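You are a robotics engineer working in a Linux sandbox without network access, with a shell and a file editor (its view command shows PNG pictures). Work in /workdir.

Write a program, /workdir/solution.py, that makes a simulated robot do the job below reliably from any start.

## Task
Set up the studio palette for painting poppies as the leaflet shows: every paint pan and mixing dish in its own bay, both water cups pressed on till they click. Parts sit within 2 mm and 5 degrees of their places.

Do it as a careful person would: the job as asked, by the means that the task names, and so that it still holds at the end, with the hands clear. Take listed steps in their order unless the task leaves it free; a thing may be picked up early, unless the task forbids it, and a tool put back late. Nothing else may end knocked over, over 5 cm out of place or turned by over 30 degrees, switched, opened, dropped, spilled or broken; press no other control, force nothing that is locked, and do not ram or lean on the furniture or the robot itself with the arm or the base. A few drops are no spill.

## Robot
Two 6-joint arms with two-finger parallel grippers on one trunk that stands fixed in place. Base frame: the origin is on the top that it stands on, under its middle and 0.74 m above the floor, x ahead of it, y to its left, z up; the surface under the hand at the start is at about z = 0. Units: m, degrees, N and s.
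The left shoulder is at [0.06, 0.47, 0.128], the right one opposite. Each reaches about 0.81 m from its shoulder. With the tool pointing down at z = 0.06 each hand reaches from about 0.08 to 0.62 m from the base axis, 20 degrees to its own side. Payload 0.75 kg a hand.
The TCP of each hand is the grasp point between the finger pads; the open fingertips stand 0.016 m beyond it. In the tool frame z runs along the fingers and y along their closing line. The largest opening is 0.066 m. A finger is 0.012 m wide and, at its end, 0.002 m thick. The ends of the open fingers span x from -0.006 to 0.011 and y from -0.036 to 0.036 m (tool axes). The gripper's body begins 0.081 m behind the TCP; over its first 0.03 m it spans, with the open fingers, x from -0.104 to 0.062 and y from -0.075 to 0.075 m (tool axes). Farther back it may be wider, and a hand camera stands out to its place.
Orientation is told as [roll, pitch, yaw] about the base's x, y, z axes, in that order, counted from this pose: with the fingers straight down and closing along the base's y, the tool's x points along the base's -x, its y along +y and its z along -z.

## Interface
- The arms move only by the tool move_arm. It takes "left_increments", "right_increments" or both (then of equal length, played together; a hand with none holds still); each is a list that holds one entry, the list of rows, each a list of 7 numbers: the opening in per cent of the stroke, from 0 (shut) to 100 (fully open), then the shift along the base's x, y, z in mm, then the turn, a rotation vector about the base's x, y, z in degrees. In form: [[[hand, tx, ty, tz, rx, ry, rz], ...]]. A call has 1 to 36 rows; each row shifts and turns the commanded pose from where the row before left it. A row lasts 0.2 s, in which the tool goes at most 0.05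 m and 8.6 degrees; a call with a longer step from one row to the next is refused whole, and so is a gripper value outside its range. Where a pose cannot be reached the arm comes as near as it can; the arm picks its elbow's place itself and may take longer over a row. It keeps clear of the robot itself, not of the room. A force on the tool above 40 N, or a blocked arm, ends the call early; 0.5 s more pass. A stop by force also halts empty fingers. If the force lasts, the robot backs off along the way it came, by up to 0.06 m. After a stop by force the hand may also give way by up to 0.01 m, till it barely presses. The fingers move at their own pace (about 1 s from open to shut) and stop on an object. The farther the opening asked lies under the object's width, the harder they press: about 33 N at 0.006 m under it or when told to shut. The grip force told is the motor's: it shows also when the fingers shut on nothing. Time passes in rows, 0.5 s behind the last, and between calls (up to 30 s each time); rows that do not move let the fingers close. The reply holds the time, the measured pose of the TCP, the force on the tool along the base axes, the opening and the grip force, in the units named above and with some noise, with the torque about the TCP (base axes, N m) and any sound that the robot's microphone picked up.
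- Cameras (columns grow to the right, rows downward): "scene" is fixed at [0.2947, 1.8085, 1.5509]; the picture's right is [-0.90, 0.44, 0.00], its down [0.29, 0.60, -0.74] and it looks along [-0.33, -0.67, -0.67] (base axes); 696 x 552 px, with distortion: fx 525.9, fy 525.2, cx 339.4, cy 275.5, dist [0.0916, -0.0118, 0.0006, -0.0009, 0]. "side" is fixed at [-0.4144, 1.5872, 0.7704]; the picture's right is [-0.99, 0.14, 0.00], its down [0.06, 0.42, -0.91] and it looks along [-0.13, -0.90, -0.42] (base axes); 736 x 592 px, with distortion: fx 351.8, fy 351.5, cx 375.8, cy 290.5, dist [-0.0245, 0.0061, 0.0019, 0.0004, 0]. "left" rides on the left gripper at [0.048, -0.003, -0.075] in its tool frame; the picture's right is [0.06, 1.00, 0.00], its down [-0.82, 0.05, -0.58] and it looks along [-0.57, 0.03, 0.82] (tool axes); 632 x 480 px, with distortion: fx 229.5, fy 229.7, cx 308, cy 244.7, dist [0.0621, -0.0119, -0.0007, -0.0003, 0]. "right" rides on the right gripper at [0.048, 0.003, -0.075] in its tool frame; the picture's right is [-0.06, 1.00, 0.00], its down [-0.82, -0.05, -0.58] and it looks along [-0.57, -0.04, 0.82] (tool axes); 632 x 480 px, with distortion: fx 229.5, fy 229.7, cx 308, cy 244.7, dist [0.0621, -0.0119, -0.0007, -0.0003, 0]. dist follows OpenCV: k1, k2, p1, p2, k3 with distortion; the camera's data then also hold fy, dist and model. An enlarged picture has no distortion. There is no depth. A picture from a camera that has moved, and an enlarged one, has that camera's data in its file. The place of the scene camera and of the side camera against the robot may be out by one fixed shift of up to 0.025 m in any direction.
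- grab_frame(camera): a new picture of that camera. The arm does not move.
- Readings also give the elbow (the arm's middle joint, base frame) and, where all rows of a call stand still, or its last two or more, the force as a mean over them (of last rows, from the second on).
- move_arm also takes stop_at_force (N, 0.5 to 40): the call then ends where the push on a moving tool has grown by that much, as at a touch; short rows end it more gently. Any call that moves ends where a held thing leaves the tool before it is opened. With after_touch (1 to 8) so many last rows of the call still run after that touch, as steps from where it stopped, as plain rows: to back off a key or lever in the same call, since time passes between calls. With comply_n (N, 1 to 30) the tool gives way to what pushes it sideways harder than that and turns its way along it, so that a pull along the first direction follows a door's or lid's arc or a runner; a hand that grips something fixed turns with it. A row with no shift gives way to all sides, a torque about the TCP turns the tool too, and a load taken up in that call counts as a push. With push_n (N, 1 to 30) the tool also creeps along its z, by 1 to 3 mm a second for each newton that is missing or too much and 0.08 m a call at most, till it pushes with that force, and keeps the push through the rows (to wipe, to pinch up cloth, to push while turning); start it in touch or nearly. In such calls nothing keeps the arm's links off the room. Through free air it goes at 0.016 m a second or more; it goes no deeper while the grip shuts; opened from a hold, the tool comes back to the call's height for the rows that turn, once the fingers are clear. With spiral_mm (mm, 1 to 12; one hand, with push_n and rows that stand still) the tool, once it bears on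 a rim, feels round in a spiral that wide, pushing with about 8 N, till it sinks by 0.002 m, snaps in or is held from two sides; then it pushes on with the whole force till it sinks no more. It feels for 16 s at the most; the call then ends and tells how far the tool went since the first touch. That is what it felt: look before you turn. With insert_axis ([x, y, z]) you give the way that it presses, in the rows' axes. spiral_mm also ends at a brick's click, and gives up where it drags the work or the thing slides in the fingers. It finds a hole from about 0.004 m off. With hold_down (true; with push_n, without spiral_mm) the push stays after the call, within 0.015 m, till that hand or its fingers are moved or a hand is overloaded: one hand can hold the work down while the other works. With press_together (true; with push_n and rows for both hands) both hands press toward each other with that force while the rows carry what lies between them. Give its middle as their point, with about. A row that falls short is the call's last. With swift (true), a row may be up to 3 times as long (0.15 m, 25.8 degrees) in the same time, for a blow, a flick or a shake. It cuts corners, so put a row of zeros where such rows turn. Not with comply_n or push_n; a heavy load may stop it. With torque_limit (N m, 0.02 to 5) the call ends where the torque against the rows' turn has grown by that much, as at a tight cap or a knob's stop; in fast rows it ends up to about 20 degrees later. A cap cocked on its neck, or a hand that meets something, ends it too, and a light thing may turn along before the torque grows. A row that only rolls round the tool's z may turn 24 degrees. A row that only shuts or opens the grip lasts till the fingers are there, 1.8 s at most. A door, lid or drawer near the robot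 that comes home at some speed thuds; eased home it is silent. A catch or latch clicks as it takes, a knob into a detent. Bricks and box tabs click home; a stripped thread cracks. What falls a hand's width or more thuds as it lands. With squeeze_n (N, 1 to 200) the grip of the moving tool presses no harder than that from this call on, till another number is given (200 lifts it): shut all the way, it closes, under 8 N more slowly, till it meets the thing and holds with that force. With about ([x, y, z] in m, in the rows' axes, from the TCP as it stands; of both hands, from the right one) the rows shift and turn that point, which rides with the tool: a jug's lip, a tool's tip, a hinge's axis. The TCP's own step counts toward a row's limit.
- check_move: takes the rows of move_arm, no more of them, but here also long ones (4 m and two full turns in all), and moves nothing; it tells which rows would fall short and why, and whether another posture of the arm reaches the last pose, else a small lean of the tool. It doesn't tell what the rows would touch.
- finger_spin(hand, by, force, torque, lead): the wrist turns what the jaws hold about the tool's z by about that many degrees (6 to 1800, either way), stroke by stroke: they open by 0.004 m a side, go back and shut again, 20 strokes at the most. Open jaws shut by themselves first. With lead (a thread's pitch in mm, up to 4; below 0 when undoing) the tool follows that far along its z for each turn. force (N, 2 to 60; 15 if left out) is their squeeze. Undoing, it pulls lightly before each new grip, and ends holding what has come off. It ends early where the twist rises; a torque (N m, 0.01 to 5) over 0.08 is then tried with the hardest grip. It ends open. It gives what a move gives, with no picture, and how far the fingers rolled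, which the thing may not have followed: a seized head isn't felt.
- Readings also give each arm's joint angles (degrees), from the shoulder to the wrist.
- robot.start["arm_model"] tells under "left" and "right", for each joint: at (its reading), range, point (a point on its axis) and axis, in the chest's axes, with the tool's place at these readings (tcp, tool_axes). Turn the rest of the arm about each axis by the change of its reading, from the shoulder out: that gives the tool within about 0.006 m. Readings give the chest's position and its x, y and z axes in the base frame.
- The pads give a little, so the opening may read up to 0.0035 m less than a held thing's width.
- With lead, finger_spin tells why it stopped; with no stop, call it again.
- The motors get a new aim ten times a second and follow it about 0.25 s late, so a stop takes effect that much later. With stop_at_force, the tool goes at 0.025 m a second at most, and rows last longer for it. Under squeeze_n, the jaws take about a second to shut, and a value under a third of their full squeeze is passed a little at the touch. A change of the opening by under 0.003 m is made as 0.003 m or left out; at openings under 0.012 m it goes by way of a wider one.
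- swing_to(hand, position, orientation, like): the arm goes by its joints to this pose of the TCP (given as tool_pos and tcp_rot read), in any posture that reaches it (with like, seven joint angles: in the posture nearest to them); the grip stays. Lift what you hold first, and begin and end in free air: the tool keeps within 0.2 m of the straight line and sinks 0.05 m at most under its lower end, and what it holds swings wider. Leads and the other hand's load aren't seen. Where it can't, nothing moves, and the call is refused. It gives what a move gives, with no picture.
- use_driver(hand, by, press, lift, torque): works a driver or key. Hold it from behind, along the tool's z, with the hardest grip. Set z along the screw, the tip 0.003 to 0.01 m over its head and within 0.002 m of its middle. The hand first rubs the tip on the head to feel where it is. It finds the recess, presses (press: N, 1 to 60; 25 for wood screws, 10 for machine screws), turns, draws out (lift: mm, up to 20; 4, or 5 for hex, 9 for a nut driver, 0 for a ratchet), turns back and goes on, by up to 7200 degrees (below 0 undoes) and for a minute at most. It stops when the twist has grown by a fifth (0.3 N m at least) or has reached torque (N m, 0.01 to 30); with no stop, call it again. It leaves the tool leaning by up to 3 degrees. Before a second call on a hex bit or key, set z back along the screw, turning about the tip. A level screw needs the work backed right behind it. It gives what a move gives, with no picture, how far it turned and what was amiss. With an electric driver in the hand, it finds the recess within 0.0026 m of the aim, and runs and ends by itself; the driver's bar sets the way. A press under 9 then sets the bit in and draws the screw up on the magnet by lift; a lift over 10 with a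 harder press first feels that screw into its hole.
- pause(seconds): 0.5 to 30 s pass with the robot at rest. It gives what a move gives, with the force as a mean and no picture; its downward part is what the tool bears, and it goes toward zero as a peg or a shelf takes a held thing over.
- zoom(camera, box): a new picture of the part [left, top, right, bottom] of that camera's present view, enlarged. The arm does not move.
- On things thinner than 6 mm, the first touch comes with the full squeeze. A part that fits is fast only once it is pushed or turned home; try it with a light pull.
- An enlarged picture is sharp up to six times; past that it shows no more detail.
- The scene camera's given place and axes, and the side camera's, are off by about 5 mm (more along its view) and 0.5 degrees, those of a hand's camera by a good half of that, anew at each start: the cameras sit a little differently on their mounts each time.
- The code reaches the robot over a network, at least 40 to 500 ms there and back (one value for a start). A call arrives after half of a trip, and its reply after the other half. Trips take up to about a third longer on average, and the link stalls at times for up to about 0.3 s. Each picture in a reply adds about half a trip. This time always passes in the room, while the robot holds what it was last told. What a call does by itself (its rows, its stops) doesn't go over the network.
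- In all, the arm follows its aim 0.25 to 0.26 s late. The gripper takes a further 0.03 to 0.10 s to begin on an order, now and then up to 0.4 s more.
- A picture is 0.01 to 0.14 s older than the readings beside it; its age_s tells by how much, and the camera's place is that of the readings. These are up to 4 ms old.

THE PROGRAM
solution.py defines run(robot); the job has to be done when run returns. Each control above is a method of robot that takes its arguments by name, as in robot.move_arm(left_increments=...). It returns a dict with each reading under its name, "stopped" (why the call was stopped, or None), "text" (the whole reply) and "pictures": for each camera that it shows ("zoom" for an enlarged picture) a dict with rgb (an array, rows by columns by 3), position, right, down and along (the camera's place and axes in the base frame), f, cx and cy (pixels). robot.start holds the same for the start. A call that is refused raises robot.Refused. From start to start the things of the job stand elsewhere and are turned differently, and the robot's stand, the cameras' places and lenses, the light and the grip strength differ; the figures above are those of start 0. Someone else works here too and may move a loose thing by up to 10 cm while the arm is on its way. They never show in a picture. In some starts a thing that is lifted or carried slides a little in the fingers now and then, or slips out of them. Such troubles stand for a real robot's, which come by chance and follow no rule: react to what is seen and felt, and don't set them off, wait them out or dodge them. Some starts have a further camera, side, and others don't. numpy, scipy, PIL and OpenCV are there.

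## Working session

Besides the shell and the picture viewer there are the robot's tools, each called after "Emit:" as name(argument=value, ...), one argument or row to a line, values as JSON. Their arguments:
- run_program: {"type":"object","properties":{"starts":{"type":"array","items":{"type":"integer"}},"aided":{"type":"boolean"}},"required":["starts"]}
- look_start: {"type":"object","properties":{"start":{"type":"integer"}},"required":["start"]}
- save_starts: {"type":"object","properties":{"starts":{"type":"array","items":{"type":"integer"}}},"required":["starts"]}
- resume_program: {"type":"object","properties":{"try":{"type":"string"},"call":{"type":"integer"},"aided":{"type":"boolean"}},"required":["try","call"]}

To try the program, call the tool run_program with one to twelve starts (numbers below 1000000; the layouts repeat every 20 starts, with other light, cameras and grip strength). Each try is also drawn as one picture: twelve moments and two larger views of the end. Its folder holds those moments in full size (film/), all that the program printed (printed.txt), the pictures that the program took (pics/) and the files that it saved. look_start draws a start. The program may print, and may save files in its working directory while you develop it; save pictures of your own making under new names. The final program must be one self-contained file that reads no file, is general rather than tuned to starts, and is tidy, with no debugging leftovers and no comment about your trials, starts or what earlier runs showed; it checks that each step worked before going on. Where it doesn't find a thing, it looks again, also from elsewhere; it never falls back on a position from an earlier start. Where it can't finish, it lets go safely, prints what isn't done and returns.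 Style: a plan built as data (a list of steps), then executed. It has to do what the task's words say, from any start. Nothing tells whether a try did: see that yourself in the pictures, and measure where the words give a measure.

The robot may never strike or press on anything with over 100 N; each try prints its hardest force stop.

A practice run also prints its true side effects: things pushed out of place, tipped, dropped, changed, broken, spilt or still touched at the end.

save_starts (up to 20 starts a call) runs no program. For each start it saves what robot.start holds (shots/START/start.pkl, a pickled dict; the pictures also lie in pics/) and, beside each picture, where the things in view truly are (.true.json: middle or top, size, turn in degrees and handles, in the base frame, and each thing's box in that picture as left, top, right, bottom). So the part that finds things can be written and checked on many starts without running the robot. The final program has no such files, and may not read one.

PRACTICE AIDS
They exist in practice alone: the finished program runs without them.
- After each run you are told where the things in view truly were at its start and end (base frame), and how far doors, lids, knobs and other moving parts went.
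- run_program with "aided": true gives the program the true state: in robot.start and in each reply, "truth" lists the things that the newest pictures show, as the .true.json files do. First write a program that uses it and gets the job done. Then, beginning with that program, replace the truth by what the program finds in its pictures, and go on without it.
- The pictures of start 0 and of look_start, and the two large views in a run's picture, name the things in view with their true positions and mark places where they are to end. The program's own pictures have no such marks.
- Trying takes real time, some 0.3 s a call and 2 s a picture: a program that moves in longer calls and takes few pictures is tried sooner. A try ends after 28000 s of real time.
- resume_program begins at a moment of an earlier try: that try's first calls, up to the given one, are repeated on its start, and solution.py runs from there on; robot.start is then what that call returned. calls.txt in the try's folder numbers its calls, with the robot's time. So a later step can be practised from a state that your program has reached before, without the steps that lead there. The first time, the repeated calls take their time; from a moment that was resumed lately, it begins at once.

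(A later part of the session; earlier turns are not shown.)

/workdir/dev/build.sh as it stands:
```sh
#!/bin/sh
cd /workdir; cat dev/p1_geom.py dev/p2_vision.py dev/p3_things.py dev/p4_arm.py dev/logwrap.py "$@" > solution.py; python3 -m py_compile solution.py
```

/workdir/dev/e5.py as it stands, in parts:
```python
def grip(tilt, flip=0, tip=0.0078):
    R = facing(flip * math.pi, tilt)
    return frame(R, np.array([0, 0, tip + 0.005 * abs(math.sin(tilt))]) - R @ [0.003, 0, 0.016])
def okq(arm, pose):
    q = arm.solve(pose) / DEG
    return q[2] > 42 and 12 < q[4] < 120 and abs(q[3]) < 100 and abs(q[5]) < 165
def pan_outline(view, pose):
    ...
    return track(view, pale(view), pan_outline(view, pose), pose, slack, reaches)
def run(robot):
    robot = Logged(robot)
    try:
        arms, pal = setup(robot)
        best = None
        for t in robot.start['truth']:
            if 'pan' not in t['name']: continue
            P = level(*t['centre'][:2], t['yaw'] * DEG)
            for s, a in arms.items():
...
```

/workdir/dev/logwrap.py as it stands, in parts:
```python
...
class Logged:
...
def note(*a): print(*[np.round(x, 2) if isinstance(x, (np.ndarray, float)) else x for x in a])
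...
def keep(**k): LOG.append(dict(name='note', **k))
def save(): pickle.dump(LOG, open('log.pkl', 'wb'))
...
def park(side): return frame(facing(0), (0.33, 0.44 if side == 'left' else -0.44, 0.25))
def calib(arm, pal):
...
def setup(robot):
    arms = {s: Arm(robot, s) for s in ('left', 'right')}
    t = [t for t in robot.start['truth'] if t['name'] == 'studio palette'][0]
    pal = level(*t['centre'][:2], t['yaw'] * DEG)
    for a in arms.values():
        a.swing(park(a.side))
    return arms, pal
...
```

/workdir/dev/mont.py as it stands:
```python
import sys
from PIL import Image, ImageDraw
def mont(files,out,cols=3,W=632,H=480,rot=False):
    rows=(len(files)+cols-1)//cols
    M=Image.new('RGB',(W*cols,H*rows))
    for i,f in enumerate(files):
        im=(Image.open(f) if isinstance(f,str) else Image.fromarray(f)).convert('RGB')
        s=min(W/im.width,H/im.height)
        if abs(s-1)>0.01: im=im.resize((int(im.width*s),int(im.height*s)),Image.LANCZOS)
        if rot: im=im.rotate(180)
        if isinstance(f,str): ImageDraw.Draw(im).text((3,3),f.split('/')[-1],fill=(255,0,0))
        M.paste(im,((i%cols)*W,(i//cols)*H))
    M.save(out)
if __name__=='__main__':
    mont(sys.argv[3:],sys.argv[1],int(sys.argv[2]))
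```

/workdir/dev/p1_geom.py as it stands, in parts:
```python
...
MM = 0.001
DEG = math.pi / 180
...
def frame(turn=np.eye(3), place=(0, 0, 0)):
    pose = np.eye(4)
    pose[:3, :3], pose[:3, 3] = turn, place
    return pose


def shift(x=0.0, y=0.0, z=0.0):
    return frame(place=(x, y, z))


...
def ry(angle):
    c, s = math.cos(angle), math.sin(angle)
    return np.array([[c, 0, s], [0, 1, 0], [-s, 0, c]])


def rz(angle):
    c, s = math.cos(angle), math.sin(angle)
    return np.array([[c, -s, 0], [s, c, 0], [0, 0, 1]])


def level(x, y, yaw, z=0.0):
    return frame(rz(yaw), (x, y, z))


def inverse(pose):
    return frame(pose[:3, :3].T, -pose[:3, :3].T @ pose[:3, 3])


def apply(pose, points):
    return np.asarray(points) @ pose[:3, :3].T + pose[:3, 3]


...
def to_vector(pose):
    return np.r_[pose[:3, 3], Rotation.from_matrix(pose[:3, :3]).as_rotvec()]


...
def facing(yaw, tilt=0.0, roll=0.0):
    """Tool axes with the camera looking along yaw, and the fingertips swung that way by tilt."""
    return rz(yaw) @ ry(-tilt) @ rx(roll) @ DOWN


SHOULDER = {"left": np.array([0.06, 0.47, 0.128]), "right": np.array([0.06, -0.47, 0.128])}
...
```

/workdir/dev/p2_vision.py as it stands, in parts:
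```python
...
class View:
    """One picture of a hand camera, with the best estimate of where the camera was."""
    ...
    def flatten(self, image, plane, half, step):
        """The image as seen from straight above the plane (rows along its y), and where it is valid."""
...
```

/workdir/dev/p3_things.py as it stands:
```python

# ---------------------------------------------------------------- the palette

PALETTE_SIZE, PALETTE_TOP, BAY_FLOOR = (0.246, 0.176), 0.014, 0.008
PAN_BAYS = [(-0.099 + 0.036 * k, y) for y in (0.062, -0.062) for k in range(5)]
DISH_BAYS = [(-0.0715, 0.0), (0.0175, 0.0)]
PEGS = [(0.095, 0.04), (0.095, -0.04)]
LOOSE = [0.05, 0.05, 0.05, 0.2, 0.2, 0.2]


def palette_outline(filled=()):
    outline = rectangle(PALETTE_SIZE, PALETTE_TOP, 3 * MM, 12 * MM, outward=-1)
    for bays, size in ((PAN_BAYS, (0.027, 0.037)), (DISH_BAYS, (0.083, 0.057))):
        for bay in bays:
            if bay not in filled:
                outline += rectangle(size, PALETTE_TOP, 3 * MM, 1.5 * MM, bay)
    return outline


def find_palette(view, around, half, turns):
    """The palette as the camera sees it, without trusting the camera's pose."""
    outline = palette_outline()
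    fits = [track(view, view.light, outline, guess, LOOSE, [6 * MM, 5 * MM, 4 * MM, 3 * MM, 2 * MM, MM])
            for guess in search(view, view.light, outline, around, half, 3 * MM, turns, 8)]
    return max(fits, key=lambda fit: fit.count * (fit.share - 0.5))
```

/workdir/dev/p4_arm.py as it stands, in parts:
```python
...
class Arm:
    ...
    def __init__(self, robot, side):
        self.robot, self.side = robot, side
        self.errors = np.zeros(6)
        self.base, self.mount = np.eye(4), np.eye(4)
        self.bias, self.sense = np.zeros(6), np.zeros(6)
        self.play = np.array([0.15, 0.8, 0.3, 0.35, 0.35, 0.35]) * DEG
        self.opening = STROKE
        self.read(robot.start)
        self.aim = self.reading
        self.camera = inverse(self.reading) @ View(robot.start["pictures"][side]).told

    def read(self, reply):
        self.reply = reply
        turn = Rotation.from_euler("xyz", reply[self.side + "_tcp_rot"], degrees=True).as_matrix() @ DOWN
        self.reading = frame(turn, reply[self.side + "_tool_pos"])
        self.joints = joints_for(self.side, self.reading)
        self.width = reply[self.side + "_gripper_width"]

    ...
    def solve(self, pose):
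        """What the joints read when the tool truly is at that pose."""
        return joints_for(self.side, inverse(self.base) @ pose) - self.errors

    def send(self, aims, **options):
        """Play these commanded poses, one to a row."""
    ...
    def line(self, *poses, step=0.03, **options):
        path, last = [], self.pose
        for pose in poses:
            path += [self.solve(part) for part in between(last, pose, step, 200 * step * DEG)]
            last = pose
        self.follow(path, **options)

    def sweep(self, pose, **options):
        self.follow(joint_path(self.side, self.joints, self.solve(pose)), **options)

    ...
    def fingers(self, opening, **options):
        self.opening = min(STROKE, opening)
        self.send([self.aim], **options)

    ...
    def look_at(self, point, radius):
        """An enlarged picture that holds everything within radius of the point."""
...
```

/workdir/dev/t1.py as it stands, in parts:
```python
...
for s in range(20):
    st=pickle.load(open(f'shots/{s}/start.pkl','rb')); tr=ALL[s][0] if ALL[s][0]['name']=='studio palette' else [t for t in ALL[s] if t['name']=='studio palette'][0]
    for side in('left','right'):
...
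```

View /workdir/v/a.png

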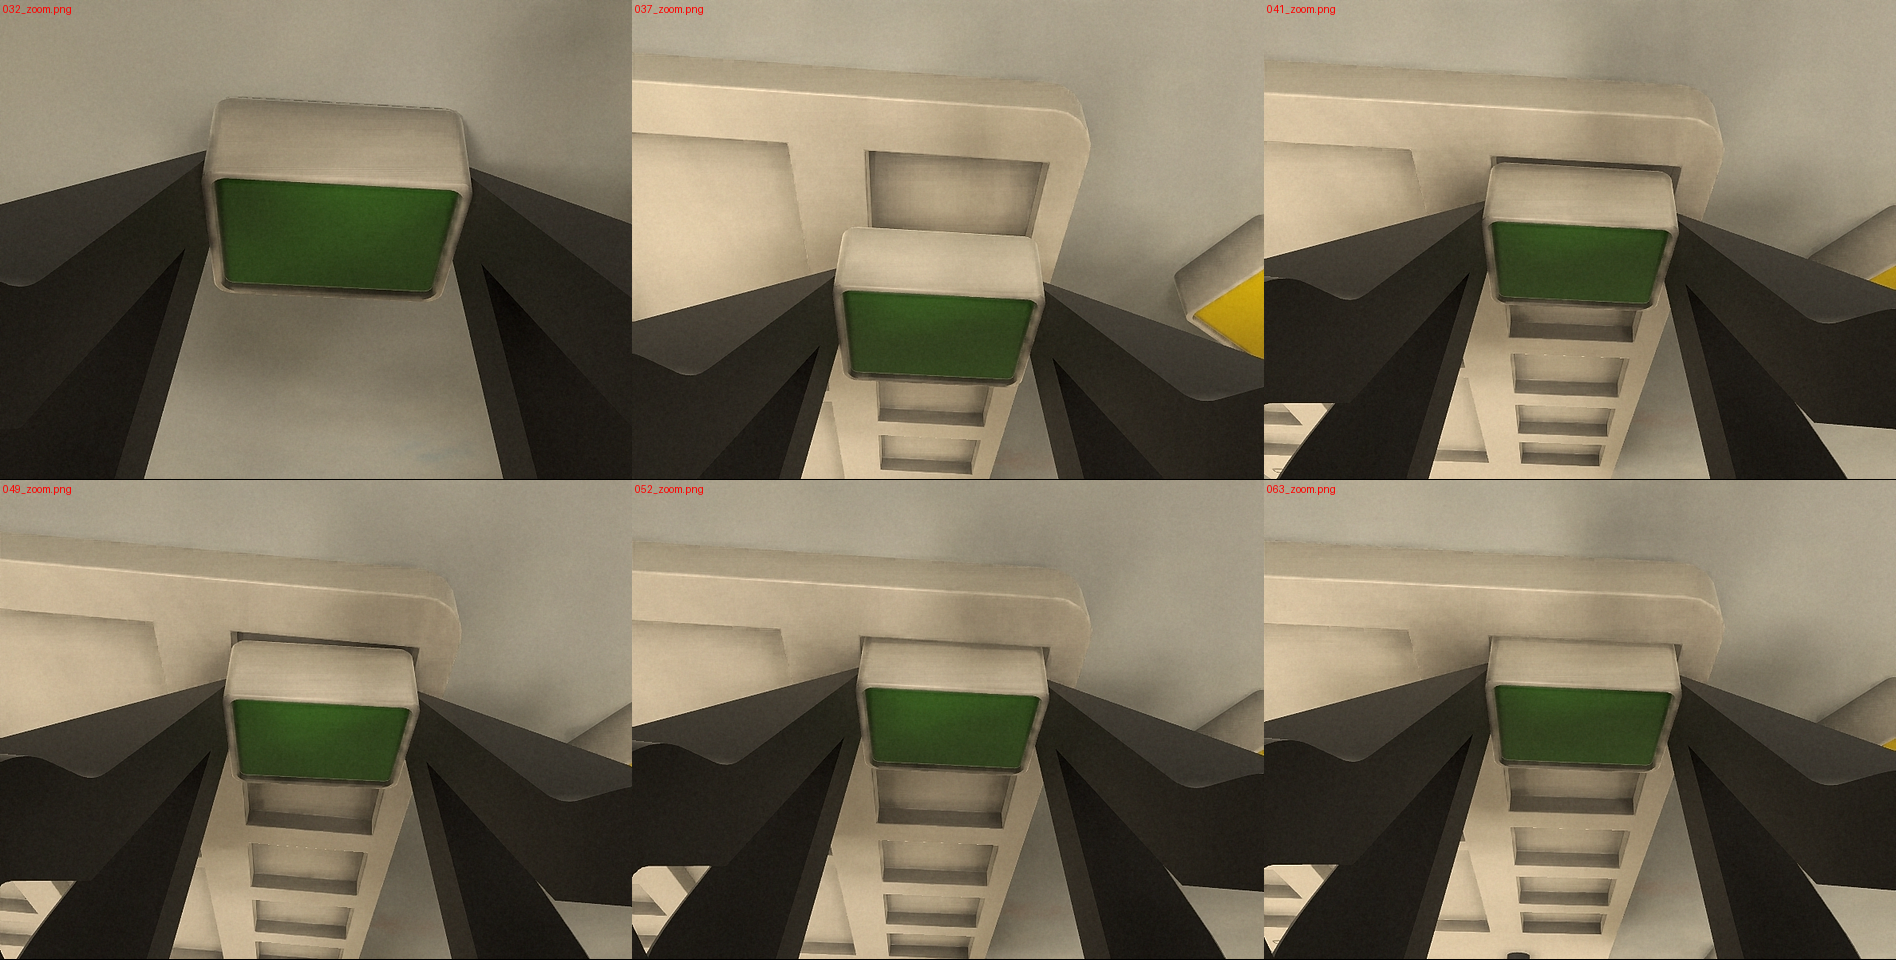

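```bash
cd /workdir; cat > dev/lib.py <<'E'
import sys,pickle,time,json,glob,os
exec(''.join(open(f).read() for f in sorted(glob.glob('/workdir/dev/p[0-9]_*.py'))))
np.set_printoptions(suppress=True,linewidth=250,precision=2)
sys.path.insert(0,'/workdir/dev')
from mont import mont
ALL=pickle.load(open('/workdir/dev/layouts.pkl','rb'))
def load(run): return pickle.load(open(f'/workdir/runs/{run}/log.pkl','rb'))
def tpose(n,name):
    t=[t for t in ALL[n%20] if t['name'].startswith(name)][0]; return level(*t['centre'][:2],t['yaw']*DEG)
def mmdeg(M): return to_vector(M)/([MM]*3+[DEG]*3)
E
cat > dev/t6.py <<'E'
exec(open('dev/lib.py').read())
r=load('009_start8')[-1]['r']; print(r['right_joint angles'],r['right_elbow'])
q=np.radians(r['right_joint angles']); print('corner',SHOULDER['right']+rz(q[0])@ry(q[1])@[0,0,.3])
out=[]
for s in range(20):
    st=pickle.load(open(f'shots/{s}/start.pkl','rb')); v=View(st['pictures']['right']); P=tpose(s,'studio')
    f=find_palette(v,P,(.03,.03),np.arange(-9,10,3)*DEG); v.pose=P@inverse(f.pose)@v.pose
    im,ok=v.flatten(v.rgb,level(.5,-.55,90*DEG),(.3,.35),.002); im=np.clip(im*1.2,0,255).astype(np.uint8).copy()
    for y in(-.5,-.6,-.7,-.8):
        u=int(150+(y+.55)/.002); im[::6,u]=(255,0,0); cv2.putText(im,str(y),(u-15,345),0,.35,(255,255,0))
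    for x in(.3,.5,.7,.8):
        u=int(175-(x-.5)/.002); im[u,::8]=(0,0,255); cv2.putText(im,str(x),(270,u),0,.35,(255,255,0))
    cv2.putText(im,f'{s} {f.share:.2f}',(5,15),0,.5,(255,255,0)); out.append(im)
mont(out,'v/a.png',7,W=270,H=315)
E
python3 dev/t6.py
```

```text
[44.5, -26.0, 0.0, 128.3, 14.2, 60.8, -66.0] [0.0049, -0.525, 0.424]
corner [-0.03 -0.56  0.4 ]
```

View /workdir/v/a.png

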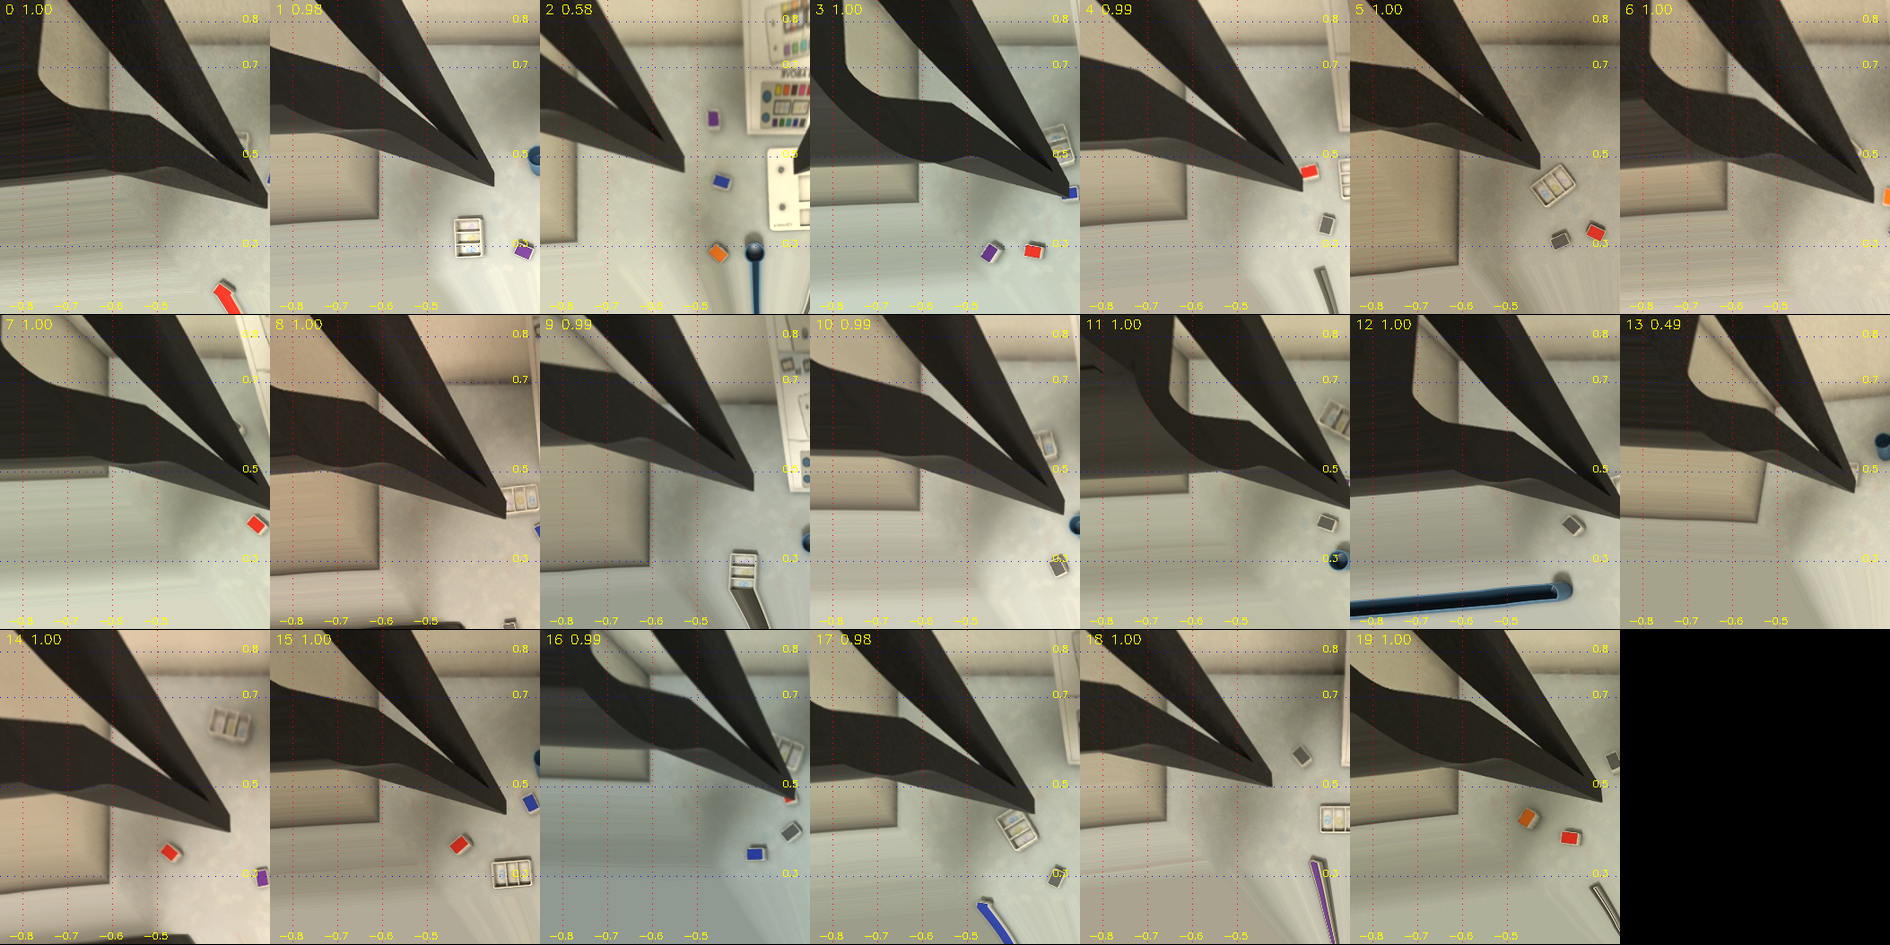

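```bash
cd /workdir; python3 - <<'E'
s=open('dev/e5.py').read()
head=s[:s.index('def run(robot)')].replace("    return q[2] > 42","    if (SHOULDER[arm.side] + rz(q[0] * DEG) @ ry(q[1] * DEG) @ [0, 0, .3])[1] < -.545: return False\n    return q[2] > 42")
open('dev/ecommon.py','w').write(head)
E
cat > dev/e6.py <<'E'
def run(robot):
    robot = Logged(robot)
    try:
        arms, pal = setup(robot); n = 0
        for s, A in arms.items():
            calib(A, pal); keep(cal=(A.side, A.base, A.errors, A.mount, A.camera))
            for t in robot.start['truth']:
                name = t['name']; P = level(*t['centre'][:2], t['yaw'] * DEG); d = P[:2, 3] - SHOULDER[s][:2]; az = math.atan2(d[1], d[0])
                if not (.27 < np.hypot(*d) < .5) or P[0, 3] > .47 or 'leaflet' in name or 'studio' in name or 'stem' in name: continue
                if 'pan' in name and name.split()[0] not in ('grey', 'lemon', 'ultramarine', 'rose', 'sienna'): continue
                top = .038 if 'cup' in name else .016; rad = .03 if 'pan' in name else .05 if 'dish' in name else .035
                c = P[:3, 3] + [0, 0, top]
                for yaw, tilt, ahead in ((az, -10, .125), (az + .9, 15, .13), (az - .9, 15, .13), (az + 2.3, 0, .13)):
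                    R = facing(yaw, tilt * DEG); sight = R @ ([-math.sin(10 * DEG), 0, math.cos(10 * DEG)] if tilt < 0 else [-math.sin(24 * DEG), 0, math.cos(24 * DEG)])
                    pose = frame(R, c - sight * (ahead + (.03 if tilt > 0 else 0)) - R @ A.camera[:3, 3])
                    if not okq(A, pose): continue
                    A.sweep(shift(z=.03) @ pose if okq(A, shift(z=.03) @ pose) else pose); A.line(pose, rest=2); v = A.look_at(c, rad); keep(view=v.pose, tool=v.tool, part=P, what='table', kind=name)
                for tilt in np.roll([25, 0, -25], n):
                    n += 1; G = shift(z=.014 if 'cup' in name else 0) @ grip(tilt * DEG)
                    if 'cup' in name: P = level(*P[:2, 3], az + .3)
                    Q = [Q for Q in (P, P @ level(0, 0, math.pi)) if okq(A, Q @ G) and okq(A, shift(z=.06) @ Q @ G) and abs(A.solve(Q @ G)[5]) < 2]
                    if not Q: continue
                    P = Q[0]; A.sweep(shift(z=.06) @ P @ G); A.line(shift(z=.02) @ P @ G, step=.008); A.line(P @ G, step=.005, rest=1)
                    A.fingers(0, squeeze_n=20); A.send([A.aim] * 3); note(name, tilt, A.width * 1000)
                    v = A.look_at(c, rad); keep(view=v.pose, tool=v.tool, part=P, what='gripped', kind=name); H = inverse(v.tool) @ P
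                    A.line(shift(z=.07) @ A.pose); over = [o for o in (pal @ level(-.03, y, k * math.pi, .022) @ inverse(H) for y in (0, .06, -.06) for k in (0, 1)) if okq(A, o) and abs(A.solve(o)[5]) < 1.8]
                    if over:
                        o = shift(z=.015 if 'cup' in name else 0) @ over[0]
                        A.sweep(shift(z=.05) @ o); A.line(o, step=.008, rest=2); v = A.look_at(apply(A.pose @ H, [0, 0, top]), rad + .01); keep(view=v.pose, tool=v.tool, part=v.tool @ H, what='held', kind=name)
                        A.line(shift(z=.05) @ o)
                    A.sweep(shift(z=.06) @ P @ G); A.line(shift(z=.015) @ P @ G, step=.008); A.line(shift(z=-.001) @ P @ G, step=.004, learn=False); A.fingers(.066); A.line(shift(z=.07) @ P @ G)
                    break
            A.sweep(park(s))
    finally: save()
E
dev/build.sh dev/ecommon.py dev/e6.py
```

```text
(no output)
```

Emit:
run_program(
  starts=[13,15,12],
  aided=true,
)

```text
start 13: the program ran to its end; ended at 296 s after 142 calls; force stops 0; side effects: none; picture: runs/010_start13/film.png
truly, at the start (base frame, m): studio palette middle [0.421, -0.021, 0.01], turned -84.0 degrees; scarlet paint pan middle [0.269, -0.124, 0.008], turned -178.0 degrees; rose paint pan middle [0.49, 0.28, 0.008], turned 158.0 degrees; sienna paint pan middle [0.348, 0.233, 0.008], turned 90.0 degrees; orange paint pan middle [0.172, -0.085, 0.008], turned -70.0 degrees; lemon paint pan middle [0.225, 0.162, 0.008], turned 9.0 degrees; grey paint pan middle [0.328, -0.193, 0.008], turned 173.0 degrees; ultramarine paint pan middle [0.195, -0.305, 0.008], turned -147.0 degrees; turquoise paint pan middle [0.395, 0.347, 0.008], turned -114.0 degrees; sap green paint pan middle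 [0.358, 0.184, 0.008], turned -118.0 degrees; violet paint pan middle [0.236, -0.226, 0.008], turned 165.0 degrees; plain mixing dish middle [0.211, 0.334, 0.008], turned -93.0 degrees; divided mixing dish middle [0.511, -0.375, 0.008], turned 93.0 degrees; clip-on water cup middle [0.263, 0.044, 0.019], turned -16.0 degrees; clip-on water cup middle [0.569, -0.269, 0.019], turned 19.0 degrees; palette leaflet middle [0.645, 0.009, 0.133], turned -88.0 degrees
truly, at the end (base frame, m): studio palette middle [0.421, -0.021, 0.01], turned -84.0 degrees; scarlet paint pan middle [0.269, -0.124, 0.008], turned -178.0 degrees; rose paint pan middle [0.49, 0.28, 0.008], turned 158.0 degrees; sienna paint pan middle [0.347, 0.233, 0.008], turned 90.0 degrees; orange paint pan middle [0.172, -0.085, 0.008], turned -70.0 degrees; lemon paint pan middle [0.224, 0.16, 0.008], turned 10.0 degrees; grey paint pan middle [0.327, -0.192, 0.008], turned 174.0 degrees; ultramarine paint pan middle [0.195, -0.305, 0.008], turned -147.0 degrees; turquoise paint pan middle [0.395, 0.347, 0.008], turned -114.0 degrees; sap green paint pan middle [0.358, 0.184, 0.008], turned -118.0 degrees; violet paint pan middle [0.236, -0.226, 0.008], turned 165.0 degrees; plain mixing dish middle [0.211, 0.334, 0.008], turned -93.0 degrees; divided mixing dish middle [0.511, -0.375, 0.008], turned 93.0 degrees; clip-on water cup middle [0.264, 0.045, 0.019], turned -16.0 degrees; clip-on water cup middle [0.569, -0.269, 0.019], turned 19.0 degrees; medium poppy stem middle [0.446, 0.452, 0.076], turned -90.0 degrees
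left errors [ 0.   -0.29 -0.31  0.38 -2.17 -6.04] mount [ 0.18 -0.89  1.59  0.12  0.07 -0.  ] res [0.57 0.74 1.25 0.81 1.38 0.84 0.31] play [0.17 0.65 0.24 0.35 0.2  0.23] bias [-0.01 -0.95 -0.43 -0.13  0.05 -0.32]
sienna paint pan 25 35.1
lemon paint pan -25 35.1
clip-on water cup 0 41.0
right errors [ 0.   -0.04 -0.28 -6.64 -0.26 -2.72] mount [ 1.14  2.12 -2.35 -0.06  0.03 -0.02] res [0.9  0.86 1.18 1.37 0.73 1.05 0.77] play [0.2  0.66 0.38 0.38 0.19 0.43] bias [-0.04 -0.94 -0.31  0.15 -0.01  0.01]
grey paint pan 25 35.1

start 15: the program ran to its end; ended at 529 s after 246 calls; force stops 0; side effects: none; picture: runs/010_start15/film.png
truly, at the start (base frame, m): studio palette middle [0.406, -0.018, 0.01], turned -86.0 degrees; scarlet paint pan middle [0.369, -0.417, 0.008], turned -41.0 degrees; rose paint pan middle [0.352, 0.144, 0.008], turned 97.0 degrees; sienna paint pan middle [0.182, 0.204, 0.008], turned -129.0 degrees; orange paint pan middle [0.141, -0.311, 0.008], turned 141.0 degrees; lemon paint pan middle [0.238, 0.041, 0.008], turned 134.0 degrees; grey paint pan middle [0.311, -0.213, 0.008], turned 47.0 degrees; ultramarine paint pan middle [0.456, -0.266, 0.008], turned 64.0 degrees; turquoise paint pan middle [0.267, -0.128, 0.008], turned -155.0 degrees; sap green paint pan middle [0.269, 0.252, 0.008], turned 153.0 degrees; violet paint pan middle [0.128, -0.16, 0.008], turned 105.0 degrees; plain mixing dish middle [0.437, 0.367, 0.008], turned -29.0 degrees; divided mixing dish middle [0.307, -0.307, 0.008], turned 86.0 degrees; clip-on water cup middle [0.419, 0.208, 0.019], turned 102.0 degrees; clip-on water cup middle [0.531, -0.235, 0.019], turned 21.0 degrees; palette leaflet middle [0.633, 0.051, 0.133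], turned -91.0 degrees
truly, at the end (base frame, m): studio palette middle [0.406, -0.018, 0.01], turned -86.0 degrees; scarlet paint pan middle [0.369, -0.417, 0.008], turned -41.0 degrees; rose paint pan middle [0.352, 0.141, 0.008], turned 97.0 degrees; sienna paint pan middle [0.182, 0.204, 0.008], turned -129.0 degrees; orange paint pan middle [0.141, -0.311, 0.008], turned 141.0 degrees; lemon paint pan middle [0.238, 0.04, 0.008], turned 133.0 degrees; grey paint pan middle [0.31, -0.213, 0.008], turned 48.0 degrees; ultramarine paint pan middle [0.458, -0.264, 0.008], turned 65.0 degrees; turquoise paint pan middle [0.267, -0.128, 0.008], turned -155.0 degrees; sap green paint pan middle [0.269, 0.252, 0.008], turned 153.0 degrees; violet paint pan middle [0.128, -0.16, 0.008], turned 105.0 degrees; plain mixing dish middle [0.438, 0.366, 0.008], turned -29.0 degrees; divided mixing dish middle [0.308, -0.307, 0.008], turned 86.0 degrees; clip-on water cup middle [0.417, 0.205, 0.019], turned 102.0 degrees; clip-on water cup middle [0.531, -0.235, 0.019], turned 21.0 degrees; medium poppy stem middle [0.46, 0.452, 0.075], turned -97.0 degrees
left errors [ 0.    0.03 -0.11 -1.66 -1.04 -0.59] mount [ 1.05  2.02 -2.17 -0.38 -0.03 -0.04] res [0.52 0.51 0.48 0.55 1.59 0.27 0.45] play [0.17 0.6  0.2  0.33 0.15 0.3 ] bias [-0.08 -0.85 -0.56  0.39  0.22 -0.4 ]
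rose paint pan 25 35.2
sienna paint pan -25 35.2
lemon paint pan 0 35.2
plain mixing dish 25 55.2
clip-on water cup -25 41.2
right errors [ 0.    0.08 -0.19 -0.03 -0.43  0.4 ] mount [ 0.91 -1.86  0.33  0.31  0.1   0.07] res [0.91 0.9  0.39 1.09 1.09 0.82 0.9 ] play [0.17 0.64 0.43 0.4  0.26 0.29] bias [-0.06 -0.9  -0.37  0.17  0.09 -0.05]
grey paint pan 0 35.2
ultramarine paint pan 25 35.2
divided mixing dish -25 55.2

start 12: the program ran to its end; ended at 514 s after 222 calls; force stops 0; side effects: none; picture: runs/010_start12/film.png
truly, at the start (base frame, m): studio palette middle [0.392, 0.002, 0.01], turned -178.0 degrees; scarlet paint pan middle [0.242, -0.13, 0.008], turned 87.0 degrees; rose paint pan middle [0.249, 0.306, 0.008], turned -141.0 degrees; sienna paint pan middle [0.412, 0.147, 0.008], turned -64.0 degrees; orange paint pan middle [0.14, -0.227, 0.008], turned 38.0 degrees; lemon paint pan middle [0.171, 0.044, 0.008], turned -64.0 degrees; grey paint pan middle [0.374, -0.343, 0.008], turned 43.0 degrees; ultramarine paint pan middle [0.301, -0.155, 0.008], turned 78.0 degrees; turquoise paint pan middle [0.123, 0.113, 0.008], turned -128.0 degrees; sap green paint pan middle [0.323, 0.384, 0.008], turned 129.0 degrees; violet paint pan middle [0.214, -0.029, 0.008], turned -137.0 degrees; plain mixing dish middle [0.47, 0.282, 0.008], turned -8.0 degrees; divided mixing dish middle [0.453, -0.24, 0.008], turned 74.0 degrees; clip-on water cup middle [0.288, 0.14, 0.019], turned -104.0 degrees; clip-on water cup middle [0.234, -0.371, 0.019], turned -2.0 degrees; palette leaflet middle [0.638, 0.027, 0.133], turned -88.0 degrees
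truly, at the end (base frame, m): studio palette middle [0.392, 0.002, 0.01], turned -178.0 degrees; scarlet paint pan middle [0.242, -0.13, 0.008], turned 87.0 degrees; rose paint pan middle [0.249, 0.306, 0.008], turned -141.0 degrees; sienna paint pan middle [0.411, 0.146, 0.008], turned -64.0 degrees; orange paint pan middle [0.14, -0.227, 0.008], turned 38.0 degrees; lemon paint pan middle [0.172, 0.045, 0.008], turned -64.0 degrees; grey paint pan middle [0.375, -0.341, 0.008], turned 43.0 degrees; ultramarine paint pan middle [0.301, -0.154, 0.008], turned 77.0 degrees; turquoise paint pan middle [0.123, 0.113, 0.008], turned -128.0 degrees; sap green paint pan middle [0.323, 0.384, 0.008], turned 129.0 degrees; violet paint pan middle [0.214, -0.029, 0.008], turned -137.0 degrees; plain mixing dish middle [0.471, 0.281, 0.008], turned -7.0 degrees; divided mixing dish middle [0.453, -0.239, 0.008], turned 75.0 degrees; clip-on water cup middle [0.288, 0.14, 0.019], turned -104.0 degrees; clip-on water cup middle [0.234, -0.371, 0.019], turned -2.0 degrees; medium poppy stem middle [0.446, 0.452, 0.076], turned -90.0 degrees
left errors [ 0.    0.06  0.07  0.24 -0.44 -1.08] mount [ 1.56  0.28 -2.55 -0.01  0.3   0.17] res [1.01 0.73 0.86 0.92 1.05 1.48 0.44] play [0.14 0.66 0.38 0.29 0.24 0.19] bias [ 0.06 -0.67 -0.73 -0.1   0.46 -0.18]
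sienna paint pan 25 35.1
lemon paint pan -25 35.1
plain mixing dish 0 55.4
clip-on water cup 25 40.9
right errors [ 0.   -0.38 -0.41  2.59  0.72  1.1 ] mount [ 0.42 -1.46 -1.25  0.02  0.15  0.12] res [0.64 1.   1.03 0.64 1.41 1.7  0.99] play [0.2  0.66 0.3  0.35 0.22 0.25] bias [-0.01 -0.83 -0.41  0.11  0.09 -0.03]
grey paint pan -25 35.1
ultramarine paint pan 0 35.1
divided mixing dish 25 55.1
```

```bash
cd /workdir; cat >> dev/lib.py <<'E'
def shots(run):
    L=load(run); out=[]
    for i,e in enumerate(L):
        if e['name']=='note' and 'view' in e:
            k=i
            while 'pictures' not in L[k].get('r',{}) or not L[k]['r']['pictures']: k-=1
            v=View(list(L[k]['r']['pictures'].values())[0]); v.pose=e['view']; v.tool=e.get('tool'); e=dict(e); e['v']=v; e['run']=run; out.append(e)
    return out
E
python3 - <<'E'
exec(open('dev/lib.py').read())
S=[e for r in('010_start13','010_start15','010_start12') for e in shots(r) if e['what']=='held']
print([(e['kind'][:6],round(np.degrees(np.arccos(-e['tool'][2,2])))) for e in S])
mont([e['v'].rgb.astype(np.uint8) for e in S],'v/a.png',5,W=395,H=300)
E
```

```text
[('sienna', 25), ('clip-o', 1), ('grey p', 25), ('rose p', 25), ('lemon ', 0), ('plain ', 24), ('grey p', 1), ('ultram', 25), ('sienna', 25), ('plain ', 0), ('clip-o', 25), ('ultram', 0), ('divide', 25)]
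```

View /workdir/v/a.png

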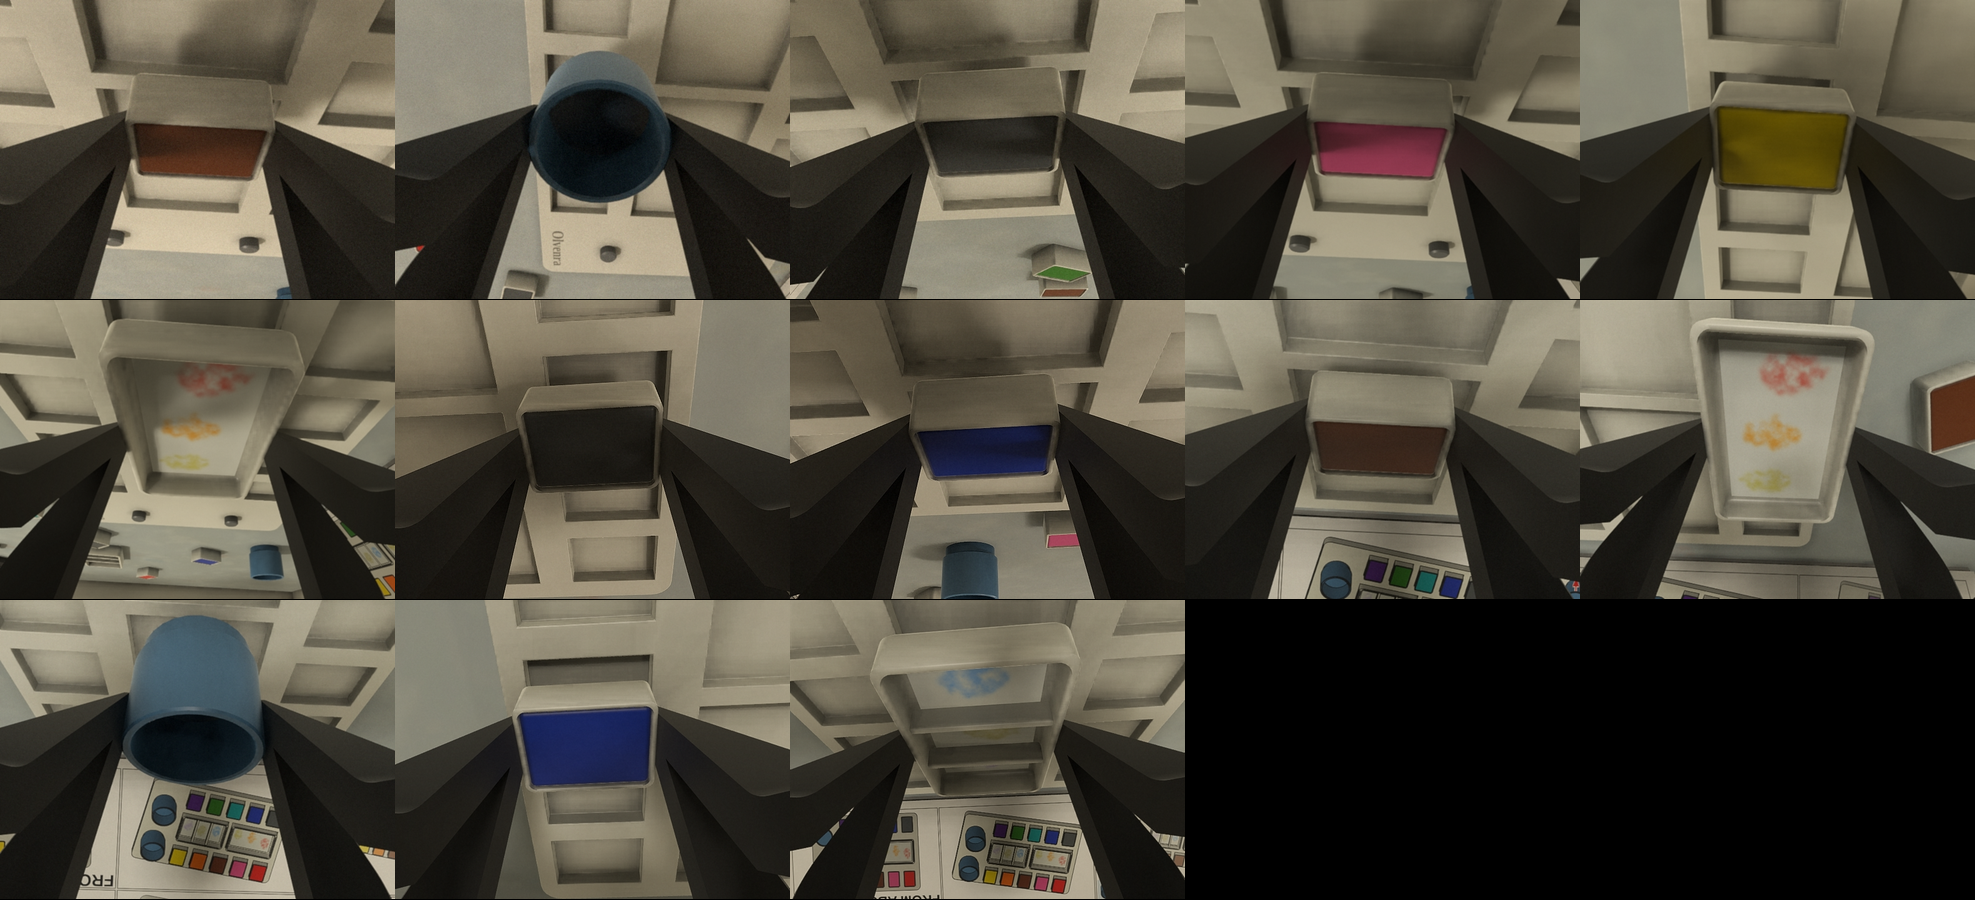

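```bash
cd /workdir; python3 - <<'E'
exec(open('dev/lib.py').read())
S=[e for r in('010_start15',) for e in shots(r) if e['what'] in('table','gripped')]
out=[]
for kind in('grey','lemon','plain','divided','clip'):
    E=[e for e in S if e['kind'].startswith(kind)]; print(kind,len(E))
    for e in (E[:4]+E[-1:] if len(E)>=5 else E+E[-1:]*(5-len(E))):
        v=e['v']; top=.038 if kind=='clip' else .016; h=(.024,.024) if 'pan' in e['kind'] else (.048,.048) if 'dish' in e['kind'] else (.027,.027)
        im,_=v.flatten(v.rgb,e['part']@shift(z=top),h,h[0]/190); im=np.clip(im*1.25,0,255).astype(np.uint8).copy()
        eye=apply(inverse(e['part']),v.pose[:3,3]); cv2.putText(im,str(np.round(eye*1000)),(3,14),0,.45,(255,0,0)); out.append(im)
mont(out,'v/a.png',5,W=381,H=381)
E
```

```text
grey 5
lemon 5
plain 5
divided 5
clip 5
```

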